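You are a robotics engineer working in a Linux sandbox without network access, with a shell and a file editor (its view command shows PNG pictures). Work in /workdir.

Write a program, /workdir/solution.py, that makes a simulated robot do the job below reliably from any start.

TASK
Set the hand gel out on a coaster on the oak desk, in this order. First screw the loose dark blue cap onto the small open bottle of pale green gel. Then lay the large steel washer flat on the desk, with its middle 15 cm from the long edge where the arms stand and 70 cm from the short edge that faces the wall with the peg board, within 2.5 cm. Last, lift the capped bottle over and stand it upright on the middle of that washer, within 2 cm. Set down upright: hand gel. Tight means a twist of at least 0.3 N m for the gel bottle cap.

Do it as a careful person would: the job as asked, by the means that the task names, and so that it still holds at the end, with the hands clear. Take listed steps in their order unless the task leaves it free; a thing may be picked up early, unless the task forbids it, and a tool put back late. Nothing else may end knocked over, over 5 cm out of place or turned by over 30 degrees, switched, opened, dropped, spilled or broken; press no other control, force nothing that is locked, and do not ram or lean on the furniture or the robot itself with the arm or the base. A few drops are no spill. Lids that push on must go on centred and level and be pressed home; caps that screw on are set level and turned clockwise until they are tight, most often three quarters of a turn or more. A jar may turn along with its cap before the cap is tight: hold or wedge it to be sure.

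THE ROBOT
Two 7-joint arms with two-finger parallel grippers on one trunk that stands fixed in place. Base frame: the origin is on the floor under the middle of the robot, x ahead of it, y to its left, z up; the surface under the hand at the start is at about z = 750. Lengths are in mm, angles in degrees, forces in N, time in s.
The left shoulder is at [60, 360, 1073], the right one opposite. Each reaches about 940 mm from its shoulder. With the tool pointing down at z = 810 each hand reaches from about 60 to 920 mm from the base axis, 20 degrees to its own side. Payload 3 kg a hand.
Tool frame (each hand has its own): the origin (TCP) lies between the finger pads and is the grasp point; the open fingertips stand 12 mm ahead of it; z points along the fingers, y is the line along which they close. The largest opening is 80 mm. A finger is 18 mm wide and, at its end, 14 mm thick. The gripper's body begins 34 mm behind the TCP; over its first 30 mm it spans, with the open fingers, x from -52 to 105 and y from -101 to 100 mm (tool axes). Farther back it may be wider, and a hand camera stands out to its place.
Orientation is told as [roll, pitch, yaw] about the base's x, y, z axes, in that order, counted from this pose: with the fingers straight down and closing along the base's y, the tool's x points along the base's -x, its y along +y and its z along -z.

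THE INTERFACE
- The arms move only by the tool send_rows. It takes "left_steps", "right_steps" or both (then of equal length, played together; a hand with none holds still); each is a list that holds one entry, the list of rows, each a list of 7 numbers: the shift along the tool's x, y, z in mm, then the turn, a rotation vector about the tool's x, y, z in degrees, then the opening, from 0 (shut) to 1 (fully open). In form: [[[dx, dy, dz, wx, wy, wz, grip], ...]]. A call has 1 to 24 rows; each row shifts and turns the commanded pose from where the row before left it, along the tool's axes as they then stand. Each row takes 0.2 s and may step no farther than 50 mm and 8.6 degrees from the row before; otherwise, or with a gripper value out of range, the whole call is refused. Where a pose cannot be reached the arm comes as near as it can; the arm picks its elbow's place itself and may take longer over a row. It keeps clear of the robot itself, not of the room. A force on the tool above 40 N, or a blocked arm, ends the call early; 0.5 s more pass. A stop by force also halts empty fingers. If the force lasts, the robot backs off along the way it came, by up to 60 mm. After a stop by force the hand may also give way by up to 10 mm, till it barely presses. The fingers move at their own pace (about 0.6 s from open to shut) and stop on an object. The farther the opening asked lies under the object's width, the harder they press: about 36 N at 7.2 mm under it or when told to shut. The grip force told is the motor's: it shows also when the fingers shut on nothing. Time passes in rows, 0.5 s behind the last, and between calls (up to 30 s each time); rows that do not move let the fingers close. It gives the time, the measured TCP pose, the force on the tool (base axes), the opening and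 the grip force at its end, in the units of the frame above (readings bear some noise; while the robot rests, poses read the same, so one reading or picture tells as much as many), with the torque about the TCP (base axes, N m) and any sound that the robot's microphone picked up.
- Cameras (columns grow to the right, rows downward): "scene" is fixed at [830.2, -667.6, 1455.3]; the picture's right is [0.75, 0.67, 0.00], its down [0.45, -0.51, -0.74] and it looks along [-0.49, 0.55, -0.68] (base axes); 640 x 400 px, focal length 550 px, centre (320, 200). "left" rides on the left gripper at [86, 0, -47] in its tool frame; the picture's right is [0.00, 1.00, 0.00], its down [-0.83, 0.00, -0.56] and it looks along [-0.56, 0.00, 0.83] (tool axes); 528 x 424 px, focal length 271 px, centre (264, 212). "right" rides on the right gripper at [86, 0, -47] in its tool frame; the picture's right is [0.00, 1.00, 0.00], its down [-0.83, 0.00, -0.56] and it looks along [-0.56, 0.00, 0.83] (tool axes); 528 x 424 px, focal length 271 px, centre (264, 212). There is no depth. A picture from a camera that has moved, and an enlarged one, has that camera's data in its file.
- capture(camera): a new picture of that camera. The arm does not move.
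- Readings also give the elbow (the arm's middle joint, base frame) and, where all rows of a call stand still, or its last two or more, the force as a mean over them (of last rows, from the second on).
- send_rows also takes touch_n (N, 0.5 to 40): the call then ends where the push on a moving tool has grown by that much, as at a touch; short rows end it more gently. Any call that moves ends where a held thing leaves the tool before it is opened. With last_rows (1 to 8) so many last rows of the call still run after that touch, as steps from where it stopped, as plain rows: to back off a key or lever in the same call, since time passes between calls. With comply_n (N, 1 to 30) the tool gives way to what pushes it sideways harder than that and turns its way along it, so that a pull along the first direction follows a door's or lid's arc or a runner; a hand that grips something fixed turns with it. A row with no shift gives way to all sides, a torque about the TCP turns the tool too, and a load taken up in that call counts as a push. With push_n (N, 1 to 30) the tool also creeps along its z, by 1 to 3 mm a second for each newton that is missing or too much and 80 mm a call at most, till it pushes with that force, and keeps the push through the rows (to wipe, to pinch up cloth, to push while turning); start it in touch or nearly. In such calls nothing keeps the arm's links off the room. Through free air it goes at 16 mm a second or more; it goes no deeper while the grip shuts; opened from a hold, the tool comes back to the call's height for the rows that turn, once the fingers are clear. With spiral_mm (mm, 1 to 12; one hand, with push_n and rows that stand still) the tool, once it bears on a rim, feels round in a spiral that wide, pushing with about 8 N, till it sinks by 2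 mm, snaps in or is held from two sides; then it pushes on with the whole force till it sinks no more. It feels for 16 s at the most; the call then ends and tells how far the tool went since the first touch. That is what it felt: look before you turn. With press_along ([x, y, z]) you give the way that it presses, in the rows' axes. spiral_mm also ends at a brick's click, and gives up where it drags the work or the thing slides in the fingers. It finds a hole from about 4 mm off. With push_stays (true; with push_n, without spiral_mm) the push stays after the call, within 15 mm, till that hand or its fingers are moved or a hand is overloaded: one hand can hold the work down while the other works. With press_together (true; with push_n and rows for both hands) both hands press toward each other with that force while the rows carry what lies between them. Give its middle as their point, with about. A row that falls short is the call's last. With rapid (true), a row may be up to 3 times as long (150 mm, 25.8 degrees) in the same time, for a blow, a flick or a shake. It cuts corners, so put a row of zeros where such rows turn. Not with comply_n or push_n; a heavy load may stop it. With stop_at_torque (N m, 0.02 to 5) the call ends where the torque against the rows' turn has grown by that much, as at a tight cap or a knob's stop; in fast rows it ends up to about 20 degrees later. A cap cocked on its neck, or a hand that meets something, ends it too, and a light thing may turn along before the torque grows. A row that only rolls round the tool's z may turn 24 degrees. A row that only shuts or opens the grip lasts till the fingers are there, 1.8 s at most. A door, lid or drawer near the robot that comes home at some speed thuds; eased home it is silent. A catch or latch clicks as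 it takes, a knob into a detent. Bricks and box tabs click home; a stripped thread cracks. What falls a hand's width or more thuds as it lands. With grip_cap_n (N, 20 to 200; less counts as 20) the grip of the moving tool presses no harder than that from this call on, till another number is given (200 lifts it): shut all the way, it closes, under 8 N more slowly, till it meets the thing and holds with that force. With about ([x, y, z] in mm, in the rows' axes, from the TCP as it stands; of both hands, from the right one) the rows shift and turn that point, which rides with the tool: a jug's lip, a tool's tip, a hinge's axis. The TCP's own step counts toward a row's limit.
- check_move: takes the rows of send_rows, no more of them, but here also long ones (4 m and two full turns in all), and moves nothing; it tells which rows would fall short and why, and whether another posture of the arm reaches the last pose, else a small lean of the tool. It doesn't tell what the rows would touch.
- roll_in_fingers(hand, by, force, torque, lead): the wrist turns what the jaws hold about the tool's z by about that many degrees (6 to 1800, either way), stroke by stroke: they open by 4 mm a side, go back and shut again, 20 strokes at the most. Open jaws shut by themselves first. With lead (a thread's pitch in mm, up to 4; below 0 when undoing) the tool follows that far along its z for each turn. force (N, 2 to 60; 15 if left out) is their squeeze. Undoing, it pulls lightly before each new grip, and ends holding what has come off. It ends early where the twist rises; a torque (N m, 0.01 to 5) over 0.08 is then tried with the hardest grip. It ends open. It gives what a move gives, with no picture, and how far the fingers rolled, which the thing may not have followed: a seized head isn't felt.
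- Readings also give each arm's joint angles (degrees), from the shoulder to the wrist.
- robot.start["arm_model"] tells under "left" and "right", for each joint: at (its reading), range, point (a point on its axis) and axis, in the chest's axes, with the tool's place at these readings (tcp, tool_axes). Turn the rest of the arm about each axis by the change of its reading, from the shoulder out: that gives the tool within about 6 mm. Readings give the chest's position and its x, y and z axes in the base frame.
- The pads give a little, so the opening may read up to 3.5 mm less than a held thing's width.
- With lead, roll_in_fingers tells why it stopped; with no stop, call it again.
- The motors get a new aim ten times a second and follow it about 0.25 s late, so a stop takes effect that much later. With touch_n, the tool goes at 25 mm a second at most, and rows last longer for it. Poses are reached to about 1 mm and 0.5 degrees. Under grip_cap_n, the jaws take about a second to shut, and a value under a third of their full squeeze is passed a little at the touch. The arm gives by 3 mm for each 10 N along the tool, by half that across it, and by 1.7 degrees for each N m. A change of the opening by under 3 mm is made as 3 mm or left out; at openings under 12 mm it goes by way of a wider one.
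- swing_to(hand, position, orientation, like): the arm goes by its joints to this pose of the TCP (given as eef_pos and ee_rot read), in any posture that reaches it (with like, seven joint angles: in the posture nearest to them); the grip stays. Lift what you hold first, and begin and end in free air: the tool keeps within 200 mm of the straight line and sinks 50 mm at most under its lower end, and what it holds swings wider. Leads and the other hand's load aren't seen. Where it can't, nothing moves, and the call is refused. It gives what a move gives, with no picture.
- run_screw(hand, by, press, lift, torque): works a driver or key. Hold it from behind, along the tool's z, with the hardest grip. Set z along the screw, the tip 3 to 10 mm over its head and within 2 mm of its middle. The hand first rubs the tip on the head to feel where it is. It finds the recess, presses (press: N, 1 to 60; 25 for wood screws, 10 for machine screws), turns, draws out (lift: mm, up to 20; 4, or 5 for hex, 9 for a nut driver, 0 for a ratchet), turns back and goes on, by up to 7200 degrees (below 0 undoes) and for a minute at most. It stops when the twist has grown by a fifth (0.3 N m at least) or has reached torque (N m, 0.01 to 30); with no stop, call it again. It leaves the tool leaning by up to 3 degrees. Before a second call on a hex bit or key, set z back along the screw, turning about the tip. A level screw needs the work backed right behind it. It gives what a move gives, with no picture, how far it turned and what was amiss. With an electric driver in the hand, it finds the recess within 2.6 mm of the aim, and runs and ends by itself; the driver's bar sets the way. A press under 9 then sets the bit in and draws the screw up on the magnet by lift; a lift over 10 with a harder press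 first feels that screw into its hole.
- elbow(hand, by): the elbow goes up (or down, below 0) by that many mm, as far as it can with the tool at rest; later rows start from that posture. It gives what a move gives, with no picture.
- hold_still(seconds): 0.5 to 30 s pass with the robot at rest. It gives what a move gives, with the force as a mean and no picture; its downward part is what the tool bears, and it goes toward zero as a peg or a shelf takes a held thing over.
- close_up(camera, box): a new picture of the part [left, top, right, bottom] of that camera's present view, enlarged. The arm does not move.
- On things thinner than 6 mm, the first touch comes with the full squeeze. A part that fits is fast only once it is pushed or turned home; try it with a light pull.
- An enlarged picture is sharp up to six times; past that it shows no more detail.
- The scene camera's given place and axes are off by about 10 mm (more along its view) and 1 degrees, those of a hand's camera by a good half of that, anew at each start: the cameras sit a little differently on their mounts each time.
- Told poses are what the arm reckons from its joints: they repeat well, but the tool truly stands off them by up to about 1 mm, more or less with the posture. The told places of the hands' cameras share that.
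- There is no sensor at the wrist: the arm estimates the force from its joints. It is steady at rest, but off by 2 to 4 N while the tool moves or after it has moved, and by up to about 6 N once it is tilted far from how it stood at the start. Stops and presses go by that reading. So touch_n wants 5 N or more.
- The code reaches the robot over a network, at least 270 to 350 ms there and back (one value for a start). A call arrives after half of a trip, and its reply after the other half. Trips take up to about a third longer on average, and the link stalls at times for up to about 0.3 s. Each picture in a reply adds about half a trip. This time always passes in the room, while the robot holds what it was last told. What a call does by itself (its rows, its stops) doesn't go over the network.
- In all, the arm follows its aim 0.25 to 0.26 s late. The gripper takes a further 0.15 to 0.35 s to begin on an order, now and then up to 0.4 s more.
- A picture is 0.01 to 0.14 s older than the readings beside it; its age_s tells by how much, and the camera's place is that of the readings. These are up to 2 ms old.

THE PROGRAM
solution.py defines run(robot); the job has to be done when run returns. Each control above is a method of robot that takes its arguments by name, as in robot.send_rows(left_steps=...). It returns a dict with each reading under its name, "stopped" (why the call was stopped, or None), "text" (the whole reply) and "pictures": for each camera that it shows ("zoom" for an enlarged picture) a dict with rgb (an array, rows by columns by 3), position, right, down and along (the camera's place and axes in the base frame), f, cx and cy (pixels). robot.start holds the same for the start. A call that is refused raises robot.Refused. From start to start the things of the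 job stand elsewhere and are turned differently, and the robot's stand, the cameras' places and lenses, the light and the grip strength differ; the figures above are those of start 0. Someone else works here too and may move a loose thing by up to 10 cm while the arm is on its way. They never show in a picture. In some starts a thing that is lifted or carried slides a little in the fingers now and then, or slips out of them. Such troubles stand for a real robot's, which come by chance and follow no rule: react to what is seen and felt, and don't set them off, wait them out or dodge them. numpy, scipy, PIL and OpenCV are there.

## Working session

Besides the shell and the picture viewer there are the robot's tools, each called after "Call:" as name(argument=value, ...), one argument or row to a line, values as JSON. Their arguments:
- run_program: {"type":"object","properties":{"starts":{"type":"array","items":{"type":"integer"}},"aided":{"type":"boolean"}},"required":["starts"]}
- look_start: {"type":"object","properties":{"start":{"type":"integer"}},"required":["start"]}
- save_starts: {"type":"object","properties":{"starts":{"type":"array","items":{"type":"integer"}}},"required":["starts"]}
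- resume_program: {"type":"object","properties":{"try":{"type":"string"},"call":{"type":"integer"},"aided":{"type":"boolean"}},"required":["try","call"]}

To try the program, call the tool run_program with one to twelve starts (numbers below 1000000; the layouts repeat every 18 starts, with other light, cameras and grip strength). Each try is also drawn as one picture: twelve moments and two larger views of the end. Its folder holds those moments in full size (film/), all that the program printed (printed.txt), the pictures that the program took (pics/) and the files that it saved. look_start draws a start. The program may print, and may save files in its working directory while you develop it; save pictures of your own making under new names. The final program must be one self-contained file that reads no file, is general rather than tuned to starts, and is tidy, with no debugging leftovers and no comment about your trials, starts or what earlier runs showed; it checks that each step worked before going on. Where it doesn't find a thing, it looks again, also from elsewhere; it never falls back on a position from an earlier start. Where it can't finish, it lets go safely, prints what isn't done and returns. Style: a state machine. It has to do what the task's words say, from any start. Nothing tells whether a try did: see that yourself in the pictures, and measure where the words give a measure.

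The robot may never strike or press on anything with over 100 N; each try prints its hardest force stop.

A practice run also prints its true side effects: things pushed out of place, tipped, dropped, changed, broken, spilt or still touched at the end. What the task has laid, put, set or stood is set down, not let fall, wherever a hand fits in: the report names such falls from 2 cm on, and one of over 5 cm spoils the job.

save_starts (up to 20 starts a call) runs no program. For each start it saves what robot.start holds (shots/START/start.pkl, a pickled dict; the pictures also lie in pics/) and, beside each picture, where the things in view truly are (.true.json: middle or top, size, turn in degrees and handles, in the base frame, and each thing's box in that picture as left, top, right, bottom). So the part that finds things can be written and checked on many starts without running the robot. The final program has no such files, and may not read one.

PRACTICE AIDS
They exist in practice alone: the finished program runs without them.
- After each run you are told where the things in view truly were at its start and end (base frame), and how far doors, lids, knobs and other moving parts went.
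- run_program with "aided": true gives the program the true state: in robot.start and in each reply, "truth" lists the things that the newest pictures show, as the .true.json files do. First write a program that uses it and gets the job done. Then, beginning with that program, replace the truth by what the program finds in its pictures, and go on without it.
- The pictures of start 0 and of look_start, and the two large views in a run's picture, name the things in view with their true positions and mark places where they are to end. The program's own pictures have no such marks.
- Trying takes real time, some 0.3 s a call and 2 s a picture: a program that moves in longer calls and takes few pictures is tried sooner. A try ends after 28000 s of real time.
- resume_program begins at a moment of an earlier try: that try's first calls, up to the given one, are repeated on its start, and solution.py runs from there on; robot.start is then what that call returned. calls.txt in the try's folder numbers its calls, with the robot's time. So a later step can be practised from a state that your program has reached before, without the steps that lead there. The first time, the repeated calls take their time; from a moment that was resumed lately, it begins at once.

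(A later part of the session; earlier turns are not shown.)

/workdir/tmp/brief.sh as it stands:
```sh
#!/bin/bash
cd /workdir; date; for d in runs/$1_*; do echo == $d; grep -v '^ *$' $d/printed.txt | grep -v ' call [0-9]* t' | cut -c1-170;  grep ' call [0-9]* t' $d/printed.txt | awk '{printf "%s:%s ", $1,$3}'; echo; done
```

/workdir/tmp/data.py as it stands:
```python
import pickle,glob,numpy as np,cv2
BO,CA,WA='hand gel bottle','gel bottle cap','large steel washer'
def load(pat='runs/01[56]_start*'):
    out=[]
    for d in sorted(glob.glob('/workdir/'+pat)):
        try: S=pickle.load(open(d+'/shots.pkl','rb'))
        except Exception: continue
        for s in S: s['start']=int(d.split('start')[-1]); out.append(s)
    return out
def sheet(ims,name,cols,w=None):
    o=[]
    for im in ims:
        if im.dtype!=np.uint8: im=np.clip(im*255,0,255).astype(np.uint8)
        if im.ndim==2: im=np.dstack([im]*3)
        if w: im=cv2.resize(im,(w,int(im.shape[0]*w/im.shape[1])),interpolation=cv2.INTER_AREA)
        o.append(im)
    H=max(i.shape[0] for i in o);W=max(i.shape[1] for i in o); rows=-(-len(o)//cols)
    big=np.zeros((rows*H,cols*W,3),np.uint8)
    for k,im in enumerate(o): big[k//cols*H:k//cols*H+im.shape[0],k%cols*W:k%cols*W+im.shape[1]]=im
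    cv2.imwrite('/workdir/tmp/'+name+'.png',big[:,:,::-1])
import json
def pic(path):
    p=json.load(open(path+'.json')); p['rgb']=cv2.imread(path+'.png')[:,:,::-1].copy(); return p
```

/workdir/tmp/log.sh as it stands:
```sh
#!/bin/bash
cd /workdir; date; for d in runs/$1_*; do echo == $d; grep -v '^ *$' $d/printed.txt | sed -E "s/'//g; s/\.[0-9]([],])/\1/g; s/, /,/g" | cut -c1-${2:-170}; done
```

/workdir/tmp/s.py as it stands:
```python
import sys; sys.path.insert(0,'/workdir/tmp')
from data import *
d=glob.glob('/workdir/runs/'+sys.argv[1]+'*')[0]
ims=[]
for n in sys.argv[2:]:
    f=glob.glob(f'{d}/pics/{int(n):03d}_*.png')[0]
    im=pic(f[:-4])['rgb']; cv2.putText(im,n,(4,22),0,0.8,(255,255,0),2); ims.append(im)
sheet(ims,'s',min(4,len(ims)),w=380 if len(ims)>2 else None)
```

Call:
run_program(
  starts=[0,13,4,5],
  aided=true,
)

```text
start 0: the program ran to its end; ended at 527 s after 345 calls; force stops 0; side effects: none; picture: runs/025_start0/film.png
truly, at the start (base frame, mm): hand gel bottle middle [408.0, -473.0, 794.0], turned 112.0 degrees; large steel washer middle [673.0, -66.0, 752.0], turned -126.0 degrees; oak desk top top [475.0, 150.0, 750.0], turned -90.0 degrees; blue press top middle [500.0, -150.0, 774.0], turned to 0.0 degrees (shut 0.0, open 20.0); gel bottle cap middle [500.0, -150.0, 760.0], turned -90.0 degrees; video adapter middle [752.0, -485.0, 759.0], turned 0.0 degrees; parts scale middle [530.0, -655.0, 759.0], turned -90.0 degrees; monitor lead plug middle [752.0, -540.0, 758.0], turned 0.0 degrees; front thumb screw middle [739.0, -560.0, 758.0], turned to 0.0 degrees (shut 0.0, open 720.0); back thumb screw middle [764.0, -560.0, 758.0], turned to 0.0 degrees (shut 0.0, open 720.0); rechargeable battery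 middle [637.0, 379.0, 778.0], turned 95.0 degrees; power lead middle [832.0, -456.0, 754.0]; audio lead middle [846.0, -353.0, 759.0]
truly, at the end (base frame, mm): hand gel bottle middle [492.0, 192.0, 799.0], turned 19.0 degrees; large steel washer middle [489.0, 200.0, 752.0], turned -123.0 degrees; oak desk top top [475.0, 150.0, 750.0], turned -90.0 degrees; parts scale middle [530.0, -655.0, 759.0], turned -90.0 degrees; parts scale tare button middle [444.0, -710.0, 769.0], slid to -0.0 (shut 0.0, open 2.0); rechargeable battery middle [637.0, 451.0, 778.0], turned 21.0 degrees; circuit board middle [655.0, 595.0, 757.0], turned -90.0 degrees; rechargeable battery middle [637.0, 415.0, 778.0], turned 58.0 degrees; rechargeable battery middle [673.0, 451.0, 778.0], turned -90.0 degrees; rechargeable battery middle [637.0, 379.0, 778.0], turned 95.0 degrees; rechargeable battery middle [673.0, 415.0, 778.0], turned -53.0 degrees; battery rack middle [655.0, 415.0, 761.0], turned -90.0 degrees
truly, parts that move: blue press top turns from 0 (shut) to 20 (open) degrees: 0 at the start, 0 to 0 on the way, 0 at the end; front thumb screw turns from 0 (shut) to 720 (open) degrees: 0 at the start, 0 to 0 on the way, 0 at the end; back thumb screw turns from 0 (shut) to 720 (open) degrees: 0 at the start, 0 to 0 on the way, 0 at the end; test button slides from 0 (shut) to 2 (open) mm: -0 at the start, -0 to -0 on the way, -0 at the end; battery tester lid turns from 0 (shut) to 125 (open) degrees: -0 at the start, -0 to -0 on the way, -0 at the end; heat dial turns from -135 (shut) to 135 (open) degrees: -135 at the start, -135 to -135 on the way, -135 at the end; parts scale tare button slides from 0 (shut) to 2 (open) mm: -0 at the start, -0 to -0 on the way,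 -0 at the end
.9], 'b': [612.5, -158.9], 'w': [627.0, 0.4]} y92 | h[612, -159, 794]y81t0 g[612, -159, 836]y-32t0 l[640, -14, 752]y-124t0
lay_washer call 295 t451 {'c': [612.5, -158.9], 'b': [612.5, -158.9], 'w': [489.0, 200.1]} y92 | h[612, -159, 794]y81t0 g[612, -159, 836]y-32t0 l[489, 200, 752]y-123t0
lay_washer call 298 t452 {'c': [612.5, -158.9], 'b': [612.5, -158.9], 'w': [489.0, 200.1]} y92 | h[612, -159, 794]y81t0 g[612, -159, 836]y-32t0 l[489, 200, 752]y-123t0
stand_bottle call 336 t514 {'c': [492.7, 190.0], 'b': [492.7, 190.0], 'w': [489.8, 200.0]} y81 | h[492, 192, 799]y19t0 g[492, 192, 840]y-93t0 l[489, 200, 752]y-123t0
The washer lies 1 mm from its place; the bottle stands on it, 8 mm from its middle.
check_result call 343 t519 {'c': [492.0, 192.3], 'b': [492.0, 192.3], 'w': [489.0, 200.0]} y21 | h[492, 192, 799]y19t0 g[492, 192, 840]y-93t0 l[489, 200, 752]y-123t0
The job is done.
mounts [-2.9 -0.9  1.2  0.3  0.  -0.4] [-0.9 -8.2 -1.9 -0.1 -0.3  0.6] goal [489.9 200.5] true [490. 200.]

start 13: the program ran to its end; ended at 636 s after 431 calls; force stops 0; side effects: none; picture: runs/025_start13/film.png
truly, at the start (base frame, mm): hand gel bottle middle [400.0, -402.0, 794.0], turned 102.0 degrees; large steel washer middle [790.0, 215.0, 752.0], turned -177.0 degrees; oak desk top top [475.0, 200.0, 750.0], turned -90.0 degrees; blue press top middle [500.0, -100.0, 774.0], turned to 0.0 degrees (shut 0.0, open 20.0); gel bottle cap middle [500.0, -100.0, 760.0], turned -90.0 degrees; rechargeable battery middle [637.0, 429.0, 778.0], turned 95.0 degrees; rechargeable battery middle [673.0, 429.0, 778.0], turned -16.0 degrees; rechargeable battery middle [637.0, 465.0, 778.0], turned 58.0 degrees; rechargeable battery middle [673.0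, 465.0, 778.0], turned -53.0 degrees; video adapter middle [752.0, -436.0, 759.0], turned 0.0 degrees; battery rack middle [655.0, 465.0, 761.0], turned -90.0 degrees; small usb plug middle [828.0, -183.0, 753.0], turned -58.0 degrees; rechargeable battery middle [637.0, 501.0, 778.0], turned 21.0 degrees; audio lead middle [846.0, -303.0, 759.0]; test button middle [760.0, 435.0, 786.0], slid to -0.0 (shut 0.0, open 2.0); rechargeable battery middle [673.0, 501.0, 778.0], turned -90.0 degrees
truly, at the end (base frame, mm): hand gel bottle middle [491.0, 238.0, 799.0], turned 12.0 degrees; large steel washer middle [491.0, 249.0, 752.0], turned -176.0 degrees; oak desk top top [475.0, 200.0, 750.0], turned -90.0 degrees; parts scale tare button middle [444.0, -660.0, 769.0], slid to -0.0 (shut 0.0, open 2.0); parts scale middle [530.0, -605.0, 759.0], turned -90.0 degrees; rechargeable battery middle [637.0, 465.0, 778.0], turned 58.0 degrees; blue press top middle [491.0, 238.0, 854.0], turned to 0.0 degrees (shut 0.0, open 20.0); rechargeable battery middle [637.0, 429.0, 778.0], turned 95.0 degrees; gel bottle cap middle [491.0, 238.0, 840.0], turned -98.0 degrees; rechargeable battery middle [673.0, 465.0, 778.0], turned -53.0 degrees; battery rack middle [655.0, 465.0, 761.0], turned -90.0 degrees; rechargeable battery middle [673.0, 429.0, 778.0], turned -16.0 degrees; motor switch middle [582.0, -794.0, 791.0], slid to 0.0 (shut 0.0, open 12.0); motor test rig lid middle [611.0, -800.0, 807.0], turned to -0.0 degrees (shut 0.0, open 125.0)
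truly, parts that move: blue press top turns from 0 (shut) to 20 (open) degrees: 0 at the start, 0 to 0 on the way, 0 at the end; test button slides from 0 (shut) to 2 (open) mm: -0 at the start, -0 to -0 on the way, -0 at the end; battery tester lid turns from 0 (shut) to 125 (open) degrees: -0 at the start, -0 to -0 on the way, -0 at the end; heat dial turns from -135 (shut) to 135 (open) degrees: -135 at the start, -135 to -135 on the way, -135 at the end; parts scale tare button slides from 0 (shut) to 2 (open) mm: -0 at the start, -0 to -0 on the way, -0 at the end; microphone clip turns from 0 (shut) to 18 (open) degrees: -0 at the start, -0 to -0 on the way, -0 at the end; motor test rig lid turns from 0 (shut) to 125 (open) degrees: -0 at the start, -0 to -0 on the way, -0 at the end; battery charger lid turns from 0 (shut) to 125 (open) degrees: -0 at the start, -0 to -0 on the way, -0 at the end
[559.9, -40.9], 'b': [559.9, -40.9], 'w': [483.5, 275.0]} y9 | h[560, -41, 794]y16t0 g[560, -41, 836]y-95t0 l[484, 275, 752]y-176t0
lay_washer call 383 t568 {'c': [559.9, -40.9], 'b': [559.9, -40.9], 'w': [489.9, 248.1]} y9 | h[560, -41, 794]y16t0 g[560, -41, 836]y-95t0 l[491, 249, 752]y-176t0
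lay_washer call 386 t570 {'c': [559.9, -40.9], 'b': [559.9, -40.9], 'w': [490.5, 248.6]} y9 | h[560, -41, 794]y16t0 g[560, -41, 836]y-95t0 l[491, 249, 752]y-176t0
stand_bottle call 423 t625 {'c': [493.5, 238.0], 'b': [493.5, 238.0], 'w': [490.5, 248.6]} y17 | h[491, 238, 799]y12t0 g[491, 238, 840]y-98t0 l[491, 249, 752]y-176t0
The washer lies 1 mm from its place; the bottle stands on it, 10 mm from its middle.
check_result call 430 t631 {'c': [491.6, 238.6], 'b': [491.6, 238.6], 'w': [491.0, 248.6]} y10 | h[491, 238, 799]y12t0 g[491, 238, 840]y-98t0 l[491, 249, 752]y-176t0
The job is done.
mounts [ 1.6  1.9  0.1  0.7 -0.1  0.3] [-1.7 -2.2 -3.   0.1 -0.7 -0.2] goal [490.  248.6] true [490. 250.]

start 4: the program ran to its end; ended at 472 s after 309 calls; force stops 0; side effects: none; picture: runs/025_start4/film.png
truly, at the start (base frame, mm): hand gel bottle middle [428.0, -106.0, 794.0], turned 40.0 degrees; large steel washer middle [574.0, 83.0, 752.0], turned 166.0 degrees; oak desk top top [475.0, 200.0, 750.0], turned -90.0 degrees; rechargeable battery middle [637.0, 429.0, 778.0], turned 95.0 degrees; blue press top middle [500.0, -100.0, 774.0], turned to 0.0 degrees (shut 0.0, open 20.0); rechargeable battery middle [673.0, 429.0, 778.0], turned -16.0 degrees; gel bottle cap middle [500.0, -100.0, 760.0], turned -90.0 degrees; rechargeable battery middle [637.0, 465.0, 778.0], turned 58.0 degrees; small usb plug middle [828.0, -183.0, 753.0], turned -58.0 degrees; rechargeable battery middle [673.0, 465.0, 778.0], turned -53.0 degrees; battery rack middle [655.0, 465.0, 761.0], turned -90.0 degrees; audio lead middle [846.0, -303.0, 759.0]; rechargeable battery middle [637.0, 501.0, 778.0], turned 21.0 degrees; adapter lead middle [867.0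, -320.0, 769.0]; video adapter middle [752.0, -436.0, 759.0], turned 0.0 degrees; test button middle [760.0, 435.0, 786.0], slid to -0.0 (shut 0.0, open 2.0)
truly, at the end (base frame, mm): hand gel bottle middle [497.0, 238.0, 799.0], turned 15.0 degrees; large steel washer middle [492.0, 248.0, 752.0], turned 166.0 degrees; oak desk top top [475.0, 200.0, 750.0], turned -90.0 degrees; parts scale tare button middle [444.0, -660.0, 769.0], slid to -0.0 (shut 0.0, open 2.0); parts scale middle [530.0, -605.0, 759.0], turned -90.0 degrees; blue press top middle [497.0, 238.0, 854.0], turned to 0.0 degrees (shut 0.0, open 20.0); gel bottle cap middle [497.0, 238.0, 840.0], turned -60.0 degrees; motor switch middle [582.0, -794.0, 791.0], slid to 0.0 (shut 0.0, open 12.0); motor test rig lid middle [611.0, -800.0, 807.0], turned to -0.0 degrees (shut 0.0, open 125.0)
truly, parts that move: blue press top turns from 0 (shut) to 20 (open) degrees: 0 at the start, 0 to 0 on the way, 0 at the end; test button slides from 0 (shut) to 2 (open) mm: -0 at the start, -0 to -0 on the way, -0 at the end; battery tester lid turns from 0 (shut) to 125 (open) degrees: -0 at the start, -0 to -0 on the way, -0 at the end; battery charger lid turns from 0 (shut) to 125 (open) degrees: -0 at the start, -0 to -0 on the way, -0 at the end; heat dial turns from -135 (shut) to 135 (open) degrees: -135 at the start, -135 to -135 on the way, -135 at the end; microphone clip turns from 0 (shut) to 18 (open) degrees: -0 at the start, -0 to -0 on the way, -0 at the end; motor test rig lid turns from 0 (shut) to 125 (open) degrees: -0 at the start, -0 to -0 on the way, -0 at the end; parts scale tare button slides from 0 (shut) to 2 (open) mm: -0 at the start, -0 to -0 on the way, -0 at the end
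 [601.4, -167.1], 'b': [601.4, -167.1], 'w': [572.5, 82.5]} y92 | h[601, -165, 794]y89t0 g[601, -165, 836]y13t0 l[574, 83, 752]y166t0
lay_washer call 259 t390 {'c': [601.4, -167.1], 'b': [601.4, -167.1], 'w': [490.3, 248.3]} y92 | h[601, -165, 794]y89t0 g[601, -165, 836]y13t0 l[492, 248, 752]y166t0
lay_washer call 262 t392 {'c': [601.4, -167.1], 'b': [601.4, -167.1], 'w': [491.3, 248.3]} y92 | h[601, -165, 794]y89t0 g[601, -165, 836]y13t0 l[492, 248, 752]y166t0
stand_bottle call 300 t457 {'c': [495.3, 237.9], 'b': [495.3, 237.9], 'w': [492.5, 248.8]} y88 | h[497, 238, 799]y15t0 g[497, 238, 840]y-60t0 l[492, 248, 752]y166t0
The washer lies 2 mm from its place; the bottle stands on it, 11 mm from its middle.
check_result call 307 t463 {'c': [497.2, 238.4], 'b': [497.2, 238.4], 'w': [491.9, 248.2]} y18 | h[497, 238, 799]y15t0 g[497, 238, 840]y-60t0 l[492, 248, 752]y166t0
The job is done.
mounts [ 0.4 -3.8 -8.6 -0.1  0.5 -0.2] [4.5 2.  3.8 0.6 0.  0.3] goal [490.5 249.5] true [490. 250.]

start 5: the program ran to its end; ended at 488 s after 320 calls; force stops 0; side effects: none; picture: runs/025_start5/film.png
truly, at the start (base frame, mm): hand gel bottle middle [415.0, -399.0, 794.0], turned -35.0 degrees; large steel washer middle [656.0, 194.0, 752.0], turned 105.0 degrees; oak desk top top [525.0, 200.0, 750.0], turned -90.0 degrees; blue press top middle [550.0, -100.0, 774.0], turned to 0.0 degrees (shut 0.0, open 20.0); gel bottle cap middle [550.0, -100.0, 760.0], turned -90.0 degrees; rechargeable battery middle [687.0, 429.0, 778.0], turned 95.0 degrees; rechargeable battery middle [723.0, 429.0, 778.0], turned -16.0 degrees; rechargeable battery middle [687.0, 465.0, 778.0], turned 58.0 degrees; rechargeable battery middle [723.0, 465.0, 778.0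], turned -53.0 degrees; battery rack middle [705.0, 465.0, 761.0], turned -90.0 degrees; rechargeable battery middle [687.0, 501.0, 778.0], turned 21.0 degrees
truly, at the end (base frame, mm): hand gel bottle middle [544.0, 240.0, 799.0], turned 8.0 degrees; large steel washer middle [543.0, 250.0, 752.0], turned 105.0 degrees; oak desk top top [525.0, 200.0, 750.0], turned -90.0 degrees; parts scale tare button middle [494.0, -660.0, 769.0], slid to -0.0 (shut 0.0, open 2.0); parts scale middle [580.0, -605.0, 759.0], turned -90.0 degrees; blue press top middle [544.0, 240.0, 854.0], turned to 0.0 degrees (shut 0.0, open 20.0); gel bottle cap middle [544.0, 240.0, 840.0], turned 93.0 degrees; rechargeable battery middle [687.0, 501.0, 778.0], turned 21.0 degrees; rechargeable battery middle [687.0, 465.0, 778.0], turned 58.0 degrees
truly, parts that move: blue press top turns from 0 (shut) to 20 (open) degrees: 0 at the start, 0 to 0 on the way, 0 at the end; battery charger lid turns from 0 (shut) to 125 (open) degrees: -0 at the start, -0 to -0 on the way, -0 at the end; heat dial turns from -135 (shut) to 135 (open) degrees: -135 at the start, -135 to -135 on the way, -135 at the end; front thumb screw turns from 0 (shut) to 720 (open) degrees: 0 at the start, 0 to 0 on the way, 0 at the end; battery tester lid turns from 0 (shut) to 125 (open) degrees: -0 at the start, -0 to -0 on the way, -0 at the end; test button slides from 0 (shut) to 2 (open) mm: -0 at the start, -0 to -0 on the way, -0 at the end; parts scale tare button slides from 0 (shut) to 2 (open) mm: -0 at the start, -0 to -0 on the way, -0 at the end
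, -165.7], 'b': [599.0, -165.7], 'w': [655.2, 194.1]} y90 | h[600, -166, 794]y86t0 g[600, -166, 836]y171t0 l[656, 194, 752]y105t0
lay_washer call 271 t408 {'c': [599.0, -165.7], 'b': [599.0, -165.7], 'w': [541.4, 250.1]} y90 | h[600, -166, 794]y86t0 g[600, -166, 836]y171t0 l[543, 250, 752]y105t0
lay_washer call 274 t410 {'c': [599.0, -165.7], 'b': [599.0, -165.7], 'w': [541.6, 249.6]} y90 | h[600, -166, 794]y86t0 g[600, -166, 836]y171t0 l[543, 250, 752]y105t0
stand_bottle call 311 t474 {'c': [543.7, 238.9], 'b': [543.7, 238.9], 'w': [542.8, 249.9]} y86 | h[544, 240, 799]y8t0 g[544, 240, 840]y93t0 l[543, 250, 752]y105t0
The washer lies 2 mm from its place; the bottle stands on it, 10 mm from its middle.
check_result call 318 t480 {'c': [543.7, 240.2], 'b': [543.7, 240.2], 'w': [542.1, 249.8]} y12 | h[544, 240, 799]y8t0 g[544, 240, 840]y93t0 l[543, 250, 752]y105t0
The job is done.
mounts [-5.5  1.3 -8.8 -0.1  0.6 -0.2] [-1.6 -1.3  9.8 -0.2  0.5  0.2] goal [540.4 249.3] true [540. 250.]
```

```bash
cd /workdir && tmp/brief.sh 025
```

```text
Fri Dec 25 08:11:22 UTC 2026
== runs/025_start0
The cap is tight: it took a twist of 0.52 N m.
   stop 259 stopped in row 9 (left hand): the held thing left the tool; the commanded pose is now the measured one
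Setback in LAY_WASHER: what the left hand held has slipped.
The washer lies 1 mm from its place; the bottle stands on it, 8 mm from its middle.
The job is done.
mounts [-2.9 -0.9  1.2  0.3  0.  -0.4] [-0.9 -8.2 -1.9 -0.1 -0.3  0.6] goal [489.9 200.5] true [490. 200.]
survey:79 place_open_bottle:102 place_open_bottle:106 fetch_cap:121 start_cap:133 run_cap_down:164 align_bottle:185 align_bottle:192 tighten_cap:241 lay_washer:259 take_stock:272 lay_washer:295 lay_washer:298 stand_bottle:336 check_result:343 
== runs/025_start13
The cap is tight: it took a twist of 0.59 N m.
   stop 320 stopped in row 4 (left hand): the held thing left the tool; the commanded pose is now the measured one
Setback in STAND_BOTTLE: what the left hand held has slipped.
The washer lies 1 mm from its place; the bottle stands on it, 10 mm from its middle.
The job is done.
mounts [ 1.6  1.9  0.1  0.7 -0.1  0.3] [-1.7 -2.2 -3.   0.1 -0.7 -0.2] goal [490.  248.6] true [490. 250.]
survey:80 place_open_bottle:102 place_open_bottle:106 fetch_cap:121 start_cap:132 run_cap_down:165 align_bottle:186 align_bottle:193 tighten_cap:236 lay_washer:262 lay_washer:265 stand_bottle:294 lay_washer:297 stand_bottle:320 take_stock:333 lay_washer:336 clear_bottle_away:361 lay_washer:383 lay_washer:386 stand_bottle:423 check_result:430 
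== runs/025_start4
The cap is tight: it took a twist of 0.54 N m.
The washer lies 2 mm from its place; the bottle stands on it, 11 mm from its middle.
The job is done.
mounts [ 0.4 -3.8 -8.6 -0.1  0.5 -0.2] [4.5 2.  3.8 0.6 0.  0.3] goal [490.5 249.5] true [490. 250.]
survey:81 place_open_bottle:103 place_open_bottle:107 fetch_cap:121 start_cap:134 run_cap_down:165 align_bottle:184 align_bottle:191 tighten_cap:234 lay_washer:259 lay_washer:262 stand_bottle:300 check_result:307 
== runs/025_start5
The cap is tight: it took a twist of 0.52 N m.
The washer lies 2 mm from its place; the bottle stands on it, 10 mm from its middle.
The job is done.
mounts [-5.5  1.3 -8.8 -0.1  0.6 -0.2] [-1.6 -1.3  9.8 -0.2  0.5  0.2] goal [540.4 249.3] true [540. 250.]
survey:79 place_open_bottle:101 place_open_bottle:105 fetch_cap:120 start_cap:139 run_cap_down:170 align_bottle:192 align_bottle:199 tighten_cap:247 lay_washer:271 lay_washer:274 stand_bottle:311 check_result:318 
```

```bash
cd /workdir && cp solution.py tmp/sol_025.py; tmp/log.sh 025 | grep -A22 start13 | tail -14;  sed -n 305,322p runs/025_start13/calls.txt; ls runs/025_start13/pics/*.png | xargs -n1 basename | tail -42 | tr '\n' ' '
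```

```text
The cap is tight: it took a twist of 0.59 N m.
tighten_cap call 236 t344 {c: [600,-166],b: [600,-166],w: [790,214]} y90 | h[600,-167,794]y88t0 g[600,-167,836]y-22t0 l[790,215,752]y-177t0
lay_washer call 262 t389 {c: [600,-166],b: [600,-166],w: [490,248]} y90 | h[600,-167,794]y88t0 g[600,-167,836]y-22t0 l[492,249,752]y-177t0
lay_washer call 265 t390 {c: [600,-166],b: [600,-166],w: [491,248]} y90 | h[600,-167,794]y88t0 g[600,-167,836]y-22t0 l[492,249,752]y-177t0
stand_bottle call 294 t443 {c: [510,176],b: [510,176],w: [491,248]} y90 | h[513,170,794]y17t0 g[513,170,836]y-94t0 l[492,249,752]y-177t0
lay_washer call 297 t445 {c: [510,176],b: [510,176],w: [492,249]} y90 | h[513,170,794]y17t0 g[513,170,836]y-94t0 l[492,249,752]y-177t0
   stop 320 stopped in row 4 (left hand): the held thing left the tool; the commanded pose is now the measured one
stand_bottle call 320 t471 {c: [495,238],b: [495,238],w: [492,248]} y16 | h[496,231,795]y9t3 g[496,233,836]y-102t3 l[484,275,752]y-176t0
Setback in STAND_BOTTLE: what the left hand held has slipped.
take_stock call 333 t490 {c: [496,228],b: [496,228],w: [492,248]} y16 | h[496,229,794]y9t0 g[496,229,836]y-102t0 l[484,275,752]y-176t0
lay_washer call 336 t492 {c: [496,228],b: [496,228],w: [483,275]} y16 | h[496,229,794]y9t0 g[496,229,836]y-102t0 l[484,275,752]y-176t0
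clear_bottle_away call 361 t533 {c: [559,-40],b: [559,-40],w: [483,275]} y9 | h[560,-41,794]y16t0 g[560,-41,836]y-95t0 l[484,275,752]y-176t0
lay_washer call 383 t568 {c: [559,-40],b: [559,-40],w: [489,248]} y9 | h[560,-41,794]y16t0 g[560,-41,836]y-95t0 l[491,249,752]y-176t0
lay_washer call 386 t570 {c: [559,-40],b: [559,-40],w: [490,248]} y9 | h[560,-41,794]y16t0 g[560,-41,836]y-95t0 l[491,249,752]y-176t0
305 451.7 s check_move
306 452.0 s check_move
307 453.4 s send_rows
308 453.7 s close_up
309 457.1 s send_rows
310 458.1 s send_rows
311 459.1 s send_rows
312 461.3 s send_rows
313 462.6 s send_rows
314 464.2 s send_rows
315 464.5 s close_up
316 465.0 s capture
317 466.2 s send_rows
318 468.9 s send_rows
319 469.2 s close_up
320 471.0 s send_rows
321 472.4 s send_rows
322 473.9 s send_rows
221_zoom.png 224_zoom.png 232_left.png 278_left.png 281_left.png 303_left.png 308_right.png 309_zoom.png 312_zoom.png 318_zoom.png 327_zoom.png 328_left.png 337_left.png 340_left.png 341_zoom.png 345_zoom.png 349_zoom.png 356_zoom.png 357_left.png 360_zoom.png 371_left.png 372_zoom.png 375_zoom.png 378_left.png 381_left.png 382_zoom.png 385_zoom.png 390_zoom.png 410_left.png 413_left.png 431_left.png 436_right.png 437_zoom.png 440_zoom.png 446_zoom.png 454_zoom.png 455_left.png 458_zoom.png 469_zoom.png 473_left.png 474_zoom.png 477_zoom.png 
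```

```bash
cd /workdir && python3 tmp/s.py 025_start13 327 356 357 360 371 454 458 469
```

```text
(no output)
```

View /workdir/tmp/s.png

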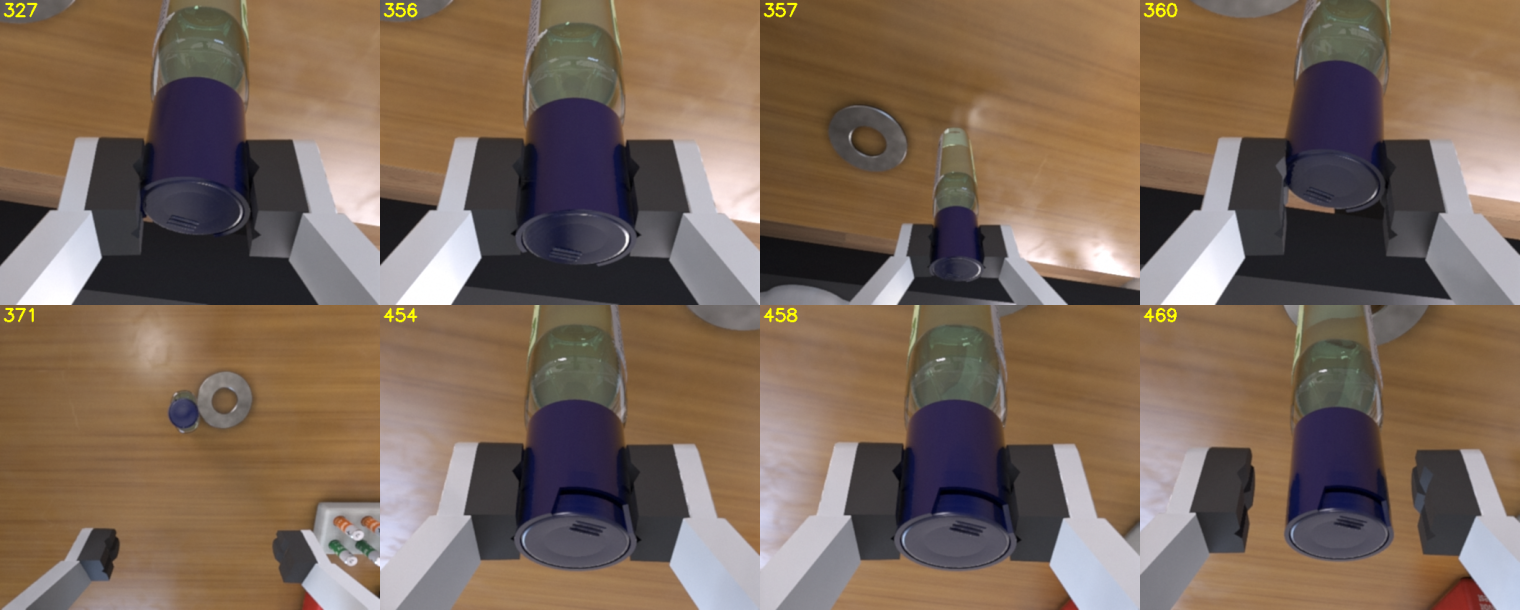

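Call:
run_program(
  starts=[19,20,21,26,28],
  aided=true,
)

```text
start 19: the program ran to its end; ended at 514 s after 336 calls; force stops 0; side effects: none; picture: runs/026_start19/film.png
truly, at the start (base frame, mm): hand gel bottle middle [599.0, -82.0, 794.0], turned 74.0 degrees; large steel washer middle [768.0, 98.0, 752.0], turned -93.0 degrees; oak desk top top [475.0, 200.0, 750.0], turned -90.0 degrees; blue press top middle [500.0, -100.0, 774.0], turned to 0.0 degrees (shut 0.0, open 20.0); gel bottle cap middle [500.0, -100.0, 760.0], turned -90.0 degrees; rechargeable battery middle [637.0, 429.0, 778.0], turned 95.0 degrees; rechargeable battery middle [673.0, 429.0, 778.0], turned -16.0 degrees; rechargeable battery middle [637.0, 465.0, 778.0], turned 58.0 degrees; rechargeable battery middle [673.0, 465.0, 778.0], turned -53.0 degrees; test button middle [760.0, 435.0, 786.0], slid to -0.0 (shut 0.0, open 2.0); rechargeable battery middle [637.0, 501.0, 778.0], turned 21.0 degrees; battery tester lid middle [811.0, 435.0, 806.0], turned to -0.0 degrees (shut 0.0, open 125.0); battery rack middle [655.0, 465.0, 761.0], turned -90.0 degrees; rechargeable battery middle [673.0, 501.0, 778.0], turned -90.0 degrees; battery tester middle [792.0, 435.0, 779.0], turned -90.0 degrees; battery charger lid middle [802.0, 565.0, 807.0], turned to -0.0 degrees (shut 0.0, open 125.0)
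truly, at the end (base frame, mm): hand gel bottle middle [493.0, 238.0, 799.0], turned -163.0 degrees; large steel washer middle [491.0, 248.0, 752.0], turned -96.0 degrees; oak desk top top [475.0, 200.0, 750.0], turned -90.0 degrees; parts scale tare button middle [444.0, -660.0, 769.0], slid to -0.0 (shut 0.0, open 2.0); parts scale middle [530.0, -605.0, 759.0], turned -90.0 degrees; rechargeable battery middle [637.0, 501.0, 778.0], turned 21.0 degrees; rechargeable battery middle [637.0, 465.0, 778.0], turned 58.0 degrees; blue press top middle [493.0, 238.0, 854.0], turned to 0.0 degrees (shut 0.0, open 20.0); rechargeable battery middle [637.0, 429.0, 778.0], turned 95.0 degrees; gel bottle cap middle [493.0, 238.0, 840.0], turned -165.0 degrees; rechargeable battery middle [673.0, 501.0, 778.0], turned -90.0 degrees; rechargeable battery middle [673.0, 465.0, 778.0], turned -53.0 degrees; battery rack middle [655.0, 465.0, 761.0], turned -90.0 degrees; rechargeable battery middle [673.0, 429.0, 778.0], turned -16.0 degrees; motor switch middle [582.0, -794.0, 791.0], slid to 0.0 (shut 0.0, open 12.0)
truly, parts that move: blue press top turns from 0 (shut) to 20 (open) degrees: 0 at the start, 0 to 0 on the way, 0 at the end; test button slides from 0 (shut) to 2 (open) mm: -0 at the start, -0 to -0 on the way, -0 at the end; battery tester lid turns from 0 (shut) to 125 (open) degrees: -0 at the start, -0 to -0 on the way, -0 at the end; battery charger lid turns from 0 (shut) to 125 (open) degrees: -0 at the start, -0 to -0 on the way, -0 at the end; motor test rig lid turns from 0 (shut) to 125 (open) degrees: -0 at the start, -0 to -0 on the way, -0 at the end; heat dial turns from -135 (shut) to 135 (open) degrees: -135 at the start, -135 to -135 on the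 way, -135 at the end; parts scale tare button slides from 0 (shut) to 2 (open) mm: -0 at the start, -0 to -0 on the way, -0 at the end; motor switch slides from 0 (shut) to 12 (open) mm: 0 at the start, 0 to 0 on the way, 0 at the end
': [603.3, -167.3], 'w': [712.4, 127.2]} y87 | h[603, -167, 794]y-91t0 g[603, -167, 836]y-93t0 l[730, 118, 752]y-96t0
lay_washer call 286 t437 {'c': [603.3, -167.3], 'b': [603.3, -167.3], 'w': [490.3, 247.6]} y87 | h[603, -167, 794]y-91t0 g[603, -167, 836]y-93t0 l[491, 248, 752]y-96t0
lay_washer call 289 t439 {'c': [603.3, -167.3], 'b': [603.3, -167.3], 'w': [489.8, 247.9]} y87 | h[603, -167, 794]y-91t0 g[603, -167, 836]y-93t0 l[491, 248, 752]y-96t0
stand_bottle call 327 t501 {'c': [493.8, 237.7], 'b': [493.8, 237.7], 'w': [490.9, 248.0]} y87 | h[493, 238, 799]y-163t0 g[493, 238, 840]y-165t0 l[491, 248, 752]y-96t0
The washer lies 1 mm from its place; the bottle stands on it, 11 mm from its middle.
check_result call 334 t506 {'c': [492.8, 237.7], 'b': [492.8, 237.7], 'w': [490.6, 248.0]} y17 | h[493, 238, 799]y-163t0 g[493, 238, 840]y-165t0 l[491, 248, 752]y-96t0
The job is done.
mounts [-0.8  0.7 -3.5  0.   0.7  0.2] [ 2.   0.6  6.8 -0.3 -0.1  0.3] goal [490.6 248.5] true [490. 250.]

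start 20: the program ran to its end; ended at 482 s after 322 calls; force stops 0; side effects: none; picture: runs/026_start20/film.png
truly, at the start (base frame, mm): hand gel bottle middle [482.0, -195.0, 794.0], turned -33.0 degrees; large steel washer middle [848.0, 260.0, 752.0], turned -133.0 degrees; oak desk top top [525.0, 200.0, 750.0], turned -90.0 degrees; rechargeable battery middle [687.0, 429.0, 778.0], turned 95.0 degrees; gel bottle cap middle [550.0, -100.0, 760.0], turned -90.0 degrees; rechargeable battery middle [723.0, 429.0, 778.0], turned -16.0 degrees; rechargeable battery middle [687.0, 465.0, 778.0], turned 58.0 degrees; rechargeable battery middle [723.0, 465.0, 778.0], turned -53.0 degrees; battery rack middle [705.0, 465.0, 761.0], turned -90.0 degrees; rechargeable battery middle [687.0, 501.0, 778.0], turned 21.0 degrees; small usb plug middle [878.0, -183.0, 753.0], turned -58.0 degrees; rechargeable battery middle [723.0, 501.0, 778.0], turned -90.0 degrees; test button middle [810.0, 435.0, 786.0], slid to -0.0 (shut 0.0, open 2.0); battery tester lid middle [861.0, 435.0, 806.0], turned to -0.0 degrees (shut 0.0, open 125.0); audio lead middle [896.0, -303.0, 759.0]; battery tester middle [842.0, 435.0, 779.0], turned -90.0 degrees
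truly, at the end (base frame, mm): hand gel bottle middle [544.0, 237.0, 799.0], turned 8.0 degrees; large steel washer middle [541.0, 248.0, 752.0], turned -133.0 degrees; oak desk top top [525.0, 200.0, 750.0], turned -90.0 degrees; parts scale tare button middle [494.0, -660.0, 769.0], slid to -0.0 (shut 0.0, open 2.0); parts scale middle [580.0, -605.0, 759.0], turned -90.0 degrees; blue press top middle [544.0, 237.0, 854.0], turned to 0.0 degrees (shut 0.0, open 20.0); gel bottle cap middle [544.0, 237.0, 840.0], turned 170.0 degrees; rechargeable battery middle [687.0, 501.0, 778.0], turned 21.0 degrees; rechargeable battery middle [687.0, 465.0, 778.0], turned 58.0 degrees
truly, parts that move: test button slides from 0 (shut) to 2 (open) mm: -0 at the start, -0 to -0 on the way, -0 at the end; battery tester lid turns from 0 (shut) to 125 (open) degrees: -0 at the start, -0 to -0 on the way, -0 at the end; blue press top turns from 0 (shut) to 20 (open) degrees: 0 at the start, 0 to 0 on the way, 0 at the end; heat dial turns from -135 (shut) to 135 (open) degrees: -135 at the start, -135 to -135 on the way, -135 at the end; parts scale tare button slides from 0 (shut) to 2 (open) mm: -0 at the start, -0 to -0 on the way, -0 at the end
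 'b': [600.4, -165.3], 'w': [847.6, 260.6]} y91 | h[600, -166, 794]y89t0 g[600, -166, 836]y-108t0 l[848, 260, 752]y-133t0
lay_washer call 270 t404 {'c': [600.4, -165.3], 'b': [600.4, -165.3], 'w': [541.0, 248.7]} y91 | h[600, -166, 794]y89t0 g[600, -166, 836]y-108t0 l[541, 248, 752]y-133t0
lay_washer call 273 t405 {'c': [600.4, -165.3], 'b': [600.4, -165.3], 'w': [540.6, 248.2]} y91 | h[600, -166, 794]y89t0 g[600, -166, 836]y-108t0 l[541, 248, 752]y-133t0
stand_bottle call 313 t470 {'c': [542.9, 237.9], 'b': [542.9, 237.9], 'w': [541.6, 248.5]} y90 | h[544, 237, 799]y8t0 g[544, 237, 840]y170t0 l[541, 248, 752]y-133t0
The washer lies 1 mm from its place; the bottle stands on it, 11 mm from its middle.
check_result call 320 t474 {'c': [544.2, 237.3], 'b': [544.2, 237.3], 'w': [541.2, 248.3]} y12 | h[544, 237, 799]y8t0 g[544, 237, 840]y170t0 l[541, 248, 752]y-133t0
The job is done.
mounts [-1.5 -3.9 -2.2 -0.2  0.2  0.3] [-3.1 -5.6 -0.8 -0.5 -0.4 -0.4] goal [540.3 249.4] true [540. 250.]

start 21: the program ran to its end; ended at 467 s after 312 calls; force stops 0; side effects: none; picture: runs/026_start21/film.png
truly, at the start (base frame, mm): hand gel bottle middle [477.0, -391.0, 794.0], turned 138.0 degrees; large steel washer middle [772.0, 248.0, 752.0], turned -106.0 degrees; oak desk top top [575.0, 100.0, 750.0], turned -90.0 degrees; blue press top middle [600.0, -200.0, 774.0], turned to 0.0 degrees (shut 0.0, open 20.0); gel bottle cap middle [600.0, -200.0, 760.0], turned -90.0 degrees; rechargeable battery middle [737.0, 329.0, 778.0], turned 95.0 degrees; rechargeable battery middle [737.0, 365.0, 778.0], turned 58.0 degrees; rechargeable battery middle [773.0, 329.0, 778.0], turned -16.0 degrees; rechargeable battery middle [773.0, 365.0, 778.0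], turned -53.0 degrees; battery rack middle [755.0, 365.0, 761.0], turned -90.0 degrees; rechargeable battery middle [737.0, 401.0, 778.0], turned 21.0 degrees; rechargeable battery middle [773.0, 401.0, 778.0], turned -90.0 degrees; test button middle [860.0, 335.0, 786.0], slid to -0.0 (shut 0.0, open 2.0); battery tester lid middle [911.0, 335.0, 806.0], turned to -0.0 degrees (shut 0.0, open 125.0); battery tester middle [892.0, 335.0, 779.0], turned -90.0 degrees
truly, at the end (base frame, mm): hand gel bottle middle [591.0, 140.0, 799.0], turned -176.0 degrees; large steel washer middle [589.0, 150.0, 752.0], turned -106.0 degrees; oak desk top top [575.0, 100.0, 750.0], turned -90.0 degrees; parts scale tare button middle [544.0, -760.0, 769.0], slid to -0.0 (shut 0.0, open 2.0); parts scale middle [630.0, -705.0, 759.0], turned -90.0 degrees
truly, parts that move: blue press top turns from 0 (shut) to 20 (open) degrees: 0 at the start, 0 to 0 on the way, 0 at the end; test button slides from 0 (shut) to 2 (open) mm: -0 at the start, -0 to -0 on the way, -0 at the end; battery tester lid turns from 0 (shut) to 125 (open) degrees: -0 at the start, -0 to -0 on the way, -0 at the end; battery charger lid turns from 0 (shut) to 125 (open) degrees: -0 at the start, -0 to -0 on the way, -0 at the end; heat dial turns from -135 (shut) to 135 (open) degrees: -135 at the start, -135 to -135 on the way, -135 at the end; soldering station button slides from 0 (shut) to 2 (open) mm: -0 at the start, -0 to -0 on the way, -0 at the end; front thumb screw turns from 0 (shut) to 720 (open) degrees: 0 at the start, 0 to 0 on the way, 0 at the end; parts scale tare button slides from 0 (shut) to 2 (open) mm: -0 at the start, -0 to -0 on the way, -0 at the end
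99.1, -166.1], 'w': [772.0, 248.4]} y88 | h[600, -165, 794]y-98t0 g[600, -165, 836]y46t0 l[772, 248, 752]y-106t0
lay_washer call 265 t393 {'c': [599.1, -166.1], 'b': [599.1, -166.1], 'w': [588.4, 149.2]} y88 | h[600, -165, 794]y-98t0 g[600, -165, 836]y46t0 l[589, 150, 752]y-106t0
lay_washer call 268 t395 {'c': [599.1, -166.1], 'b': [599.1, -166.1], 'w': [588.3, 149.6]} y88 | h[600, -165, 794]y-98t0 g[600, -165, 836]y46t0 l[589, 150, 752]y-106t0
stand_bottle call 303 t454 {'c': [589.3, 138.8], 'b': [589.3, 138.8], 'w': [589.3, 149.5]} y81 | h[591, 140, 799]y-176t0 g[591, 140, 840]y-33t0 l[589, 150, 752]y-106t0
The washer lies 0 mm from its place; the bottle stands on it, 10 mm from its middle.
check_result call 310 t459 {'c': [591.2, 140.1], 'b': [591.2, 140.1], 'w': [588.8, 149.5]} y1 | h[591, 140, 799]y-176t0 g[591, 140, 840]y-33t0 l[589, 150, 752]y-106t0
The job is done.
mounts [-2.1  6.3 -0.2  0.6  0.6 -0.6] [ -6.6   6.  -10.4   0.6  -0.    0.1] goal [588.5 149.9] true [590. 150.]

start 26: the program ran to its end; ended at 454 s after 306 calls; force stops 0; side effects: none; picture: runs/026_start26/film.png
truly, at the start (base frame, mm): hand gel bottle middle [473.0, -281.0, 794.0], turned 159.0 degrees; large steel washer middle [725.0, 252.0, 752.0], turned -157.0 degrees; oak desk top top [525.0, 150.0, 750.0], turned -90.0 degrees; blue press top middle [550.0, -150.0, 774.0], turned to 0.0 degrees (shut 0.0, open 20.0); rechargeable battery middle [687.0, 379.0, 778.0], turned 95.0 degrees; gel bottle cap middle [550.0, -150.0, 760.0], turned -90.0 degrees; rechargeable battery middle [687.0, 415.0, 778.0], turned 58.0 degrees; rechargeable battery middle [723.0, 379.0, 778.0], turned -16.0 degrees; rechargeable battery middle [687.0, 451.0, 778.0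], turned 21.0 degrees; rechargeable battery middle [723.0, 415.0, 778.0], turned -53.0 degrees; battery rack middle [705.0, 415.0, 761.0], turned -90.0 degrees; rechargeable battery middle [723.0, 451.0, 778.0], turned -90.0 degrees; test button middle [810.0, 385.0, 786.0], slid to -0.0 (shut 0.0, open 2.0); small usb plug middle [878.0, -233.0, 753.0], turned -58.0 degrees
truly, at the end (base frame, mm): hand gel bottle middle [545.0, 185.0, 799.0], turned -172.0 degrees; large steel washer middle [542.0, 198.0, 752.0], turned -157.0 degrees; oak desk top top [525.0, 150.0, 750.0], turned -90.0 degrees; parts scale tare button middle [494.0, -710.0, 769.0], slid to -0.0 (shut 0.0, open 2.0); parts scale middle [580.0, -655.0, 759.0], turned -90.0 degrees; rechargeable battery middle [687.0, 451.0, 778.0], turned 21.0 degrees
truly, parts that move: blue press top turns from 0 (shut) to 20 (open) degrees: 0 at the start, 0 to 0 on the way, 0 at the end; test button slides from 0 (shut) to 2 (open) mm: -0 at the start, -0 to -0 on the way, -0 at the end; battery tester lid turns from 0 (shut) to 125 (open) degrees: -0 at the start, -0 to -0 on the way, -0 at the end; soldering station button slides from 0 (shut) to 2 (open) mm: -0 at the start, -0 to -0 on the way, -0 at the end; heat dial turns from -135 (shut) to 135 (open) degrees: -135 at the start, -135 to -135 on the way, -135 at the end; front thumb screw turns from 0 (shut) to 720 (open) degrees: 0 at the start, 0 to 0 on the way, 0 at the end; battery charger lid turns from 0 (shut) to 125 (open) degrees: -0 at the start, -0 to -0 on the way, -0 at the end; parts scale tare button slides from 0 (shut) to 2 (open) mm: -0 at the start, -0 to -0 on the way, -0 at the end
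9.5, -164.5], 'w': [726.0, 250.8]} y88 | h[599, -165, 794]y-91t0 g[599, -165, 836]y-159t0 l[725, 252, 752]y-157t0
lay_washer call 257 t379 {'c': [599.5, -164.5], 'b': [599.5, -164.5], 'w': [542.0, 198.1]} y88 | h[599, -165, 794]y-91t0 g[599, -165, 836]y-159t0 l[542, 198, 752]y-157t0
lay_washer call 260 t381 {'c': [599.5, -164.5], 'b': [599.5, -164.5], 'w': [541.6, 197.7]} y88 | h[599, -165, 794]y-91t0 g[599, -165, 836]y-159t0 l[542, 198, 752]y-157t0
stand_bottle call 297 t441 {'c': [546.0, 185.3], 'b': [546.0, 185.3], 'w': [543.4, 196.8]} y89 | h[545, 185, 799]y-172t0 g[545, 185, 840]y120t0 l[542, 198, 752]y-157t0
The washer lies 2 mm from its place; the bottle stands on it, 13 mm from its middle.
check_result call 304 t446 {'c': [545.5, 184.9], 'b': [545.5, 184.9], 'w': [542.1, 197.8]} y10 | h[545, 185, 799]y-172t0 g[545, 185, 840]y120t0 l[542, 198, 752]y-157t0
The job is done.
mounts [-6.8  4.   0.2  0.1  0.1  0.5] [ 1.7  0.4 -0.4 -0.5 -0.  -0.2] goal [541.2 199.2] true [540. 200.]

start 28: the program ran to its end; ended at 482 s after 322 calls; force stops 0; side effects: none; picture: runs/026_start28/film.png
truly, at the start (base frame, mm): hand gel bottle middle [447.0, -278.0, 794.0], turned -109.0 degrees; large steel washer middle [788.0, -35.0, 752.0], turned 156.0 degrees; oak desk top top [475.0, 200.0, 750.0], turned -90.0 degrees; video adapter middle [752.0, -436.0, 759.0], turned 0.0 degrees; monitor lead plug middle [752.0, -491.0, 758.0], turned 0.0 degrees; front thumb screw middle [739.0, -510.0, 758.0], turned to 0.0 degrees (shut 0.0, open 720.0); back thumb screw middle [764.0, -510.0, 758.0], turned to 0.0 degrees (shut 0.0, open 720.0); parts scale middle [530.0, -605.0, 759.0], turned -90.0 degrees; power lead middle [832.0, -406.0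, 754.0]; usb lead middle [842.0, -416.0, 752.0]; audio lead middle [846.0, -303.0, 759.0]; blue press top middle [500.0, -100.0, 774.0], turned to 0.0 degrees (shut 0.0, open 20.0); adapter lead middle [867.0, -320.0, 769.0]; gel bottle cap middle [500.0, -100.0, 760.0], turned -90.0 degrees; parts scale tare button middle [444.0, -660.0, 769.0], slid to -0.0 (shut 0.0, open 2.0); small usb plug middle [828.0, -183.0, 753.0], turned -58.0 degrees
truly, at the end (base frame, mm): hand gel bottle middle [496.0, 239.0, 799.0], turned -166.0 degrees; large steel washer middle [491.0, 250.0, 752.0], turned 156.0 degrees; oak desk top top [475.0, 200.0, 750.0], turned -90.0 degrees; parts scale tare button middle [444.0, -660.0, 769.0], slid to -0.0 (shut 0.0, open 2.0); parts scale middle [530.0, -605.0, 759.0], turned -90.0 degrees; rechargeable battery middle [637.0, 501.0, 778.0], turned 21.0 degrees; rechargeable battery middle [637.0, 465.0, 778.0], turned 58.0 degrees; blue press top middle [496.0, 239.0, 854.0], turned to 0.0 degrees (shut 0.0, open 20.0); rechargeable battery middle [637.0, 429.0, 778.0], turned 95.0 degrees; gel bottle cap middle [496.0, 239.0, 840.0], turned -106.0 degrees; rechargeable battery middle [673.0, 501.0, 778.0], turned -90.0 degrees; rechargeable battery middle [673.0, 465.0, 778.0], turned -53.0 degrees; circuit board middle [655.0, 645.0, 757.0], turned -90.0 degrees; battery rack middle [655.0, 465.0, 761.0], turned -90.0 degrees; rechargeable battery middle [673.0, 429.0, 778.0], turned -16.0 degrees; motor switch middle [582.0, -794.0, 791.0], slid to 0.0 (shut 0.0, open 12.0)
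truly, parts that move: front thumb screw turns from 0 (shut) to 720 (open) degrees: 0 at the start, 0 to 0 on the way, 0 at the end; back thumb screw turns from 0 (shut) to 720 (open) degrees: 0 at the start, 0 to 0 on the way, 0 at the end; blue press top turns from 0 (shut) to 20 (open) degrees: 0 at the start, 0 to 0 on the way, 0 at the end; parts scale tare button slides from 0 (shut) to 2 (open) mm: -0 at the start, -0 to -0 on the way, -0 at the end; motor test rig lid turns from 0 (shut) to 125 (open) degrees: -0 at the start, -0 to -0 on the way, -0 at the end; test button slides from 0 (shut) to 2 (open) mm: -0 at the start, -0 to -0 on the way, -0 at the end; battery tester lid turns from 0 (shut) to 125 (open) degrees: -0 at the start, -0 to -0 on the way, -0 at the end; battery charger lid turns from 0 (shut) to 125 (open) degrees: -0 at the start, -0 to -0 on the way, -0 at the end
': [601.0, -166.5], 'w': [789.1, -35.1]} y89 | h[601, -166, 794]y-91t0 g[601, -166, 836]y-31t0 l[788, -35, 752]y156t0
lay_washer call 270 t396 {'c': [601.0, -166.5], 'b': [601.0, -166.5], 'w': [489.6, 248.8]} y89 | h[601, -166, 794]y-91t0 g[601, -166, 836]y-31t0 l[491, 250, 752]y156t0
lay_washer call 275 t406 {'c': [601.0, -166.5], 'b': [601.0, -166.5], 'w': [490.6, 249.7]} y89 | h[601, -166, 794]y-91t0 g[601, -166, 836]y-31t0 l[491, 250, 752]y156t0
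stand_bottle call 313 t469 {'c': [494.2, 239.1], 'b': [494.2, 239.1], 'w': [491.8, 249.8]} y89 | h[496, 239, 799]y-166t0 g[496, 239, 840]y-106t0 l[491, 250, 752]y156t0
The washer lies 0 mm from its place; the bottle stands on it, 12 mm from its middle.
check_result call 320 t474 {'c': [496.5, 238.9], 'b': [496.5, 238.9], 'w': [490.6, 249.5]} y14 | h[496, 239, 799]y-166t0 g[496, 239, 840]y-106t0 l[491, 250, 752]y156t0
The job is done.
mounts [ 0.   4.  10.6 -0.3 -0.1 -0.2] [ 1.4 -4.1  3.5 -0.1  0.3  0.4] goal [490.3 249.8] true [490. 250.]
```

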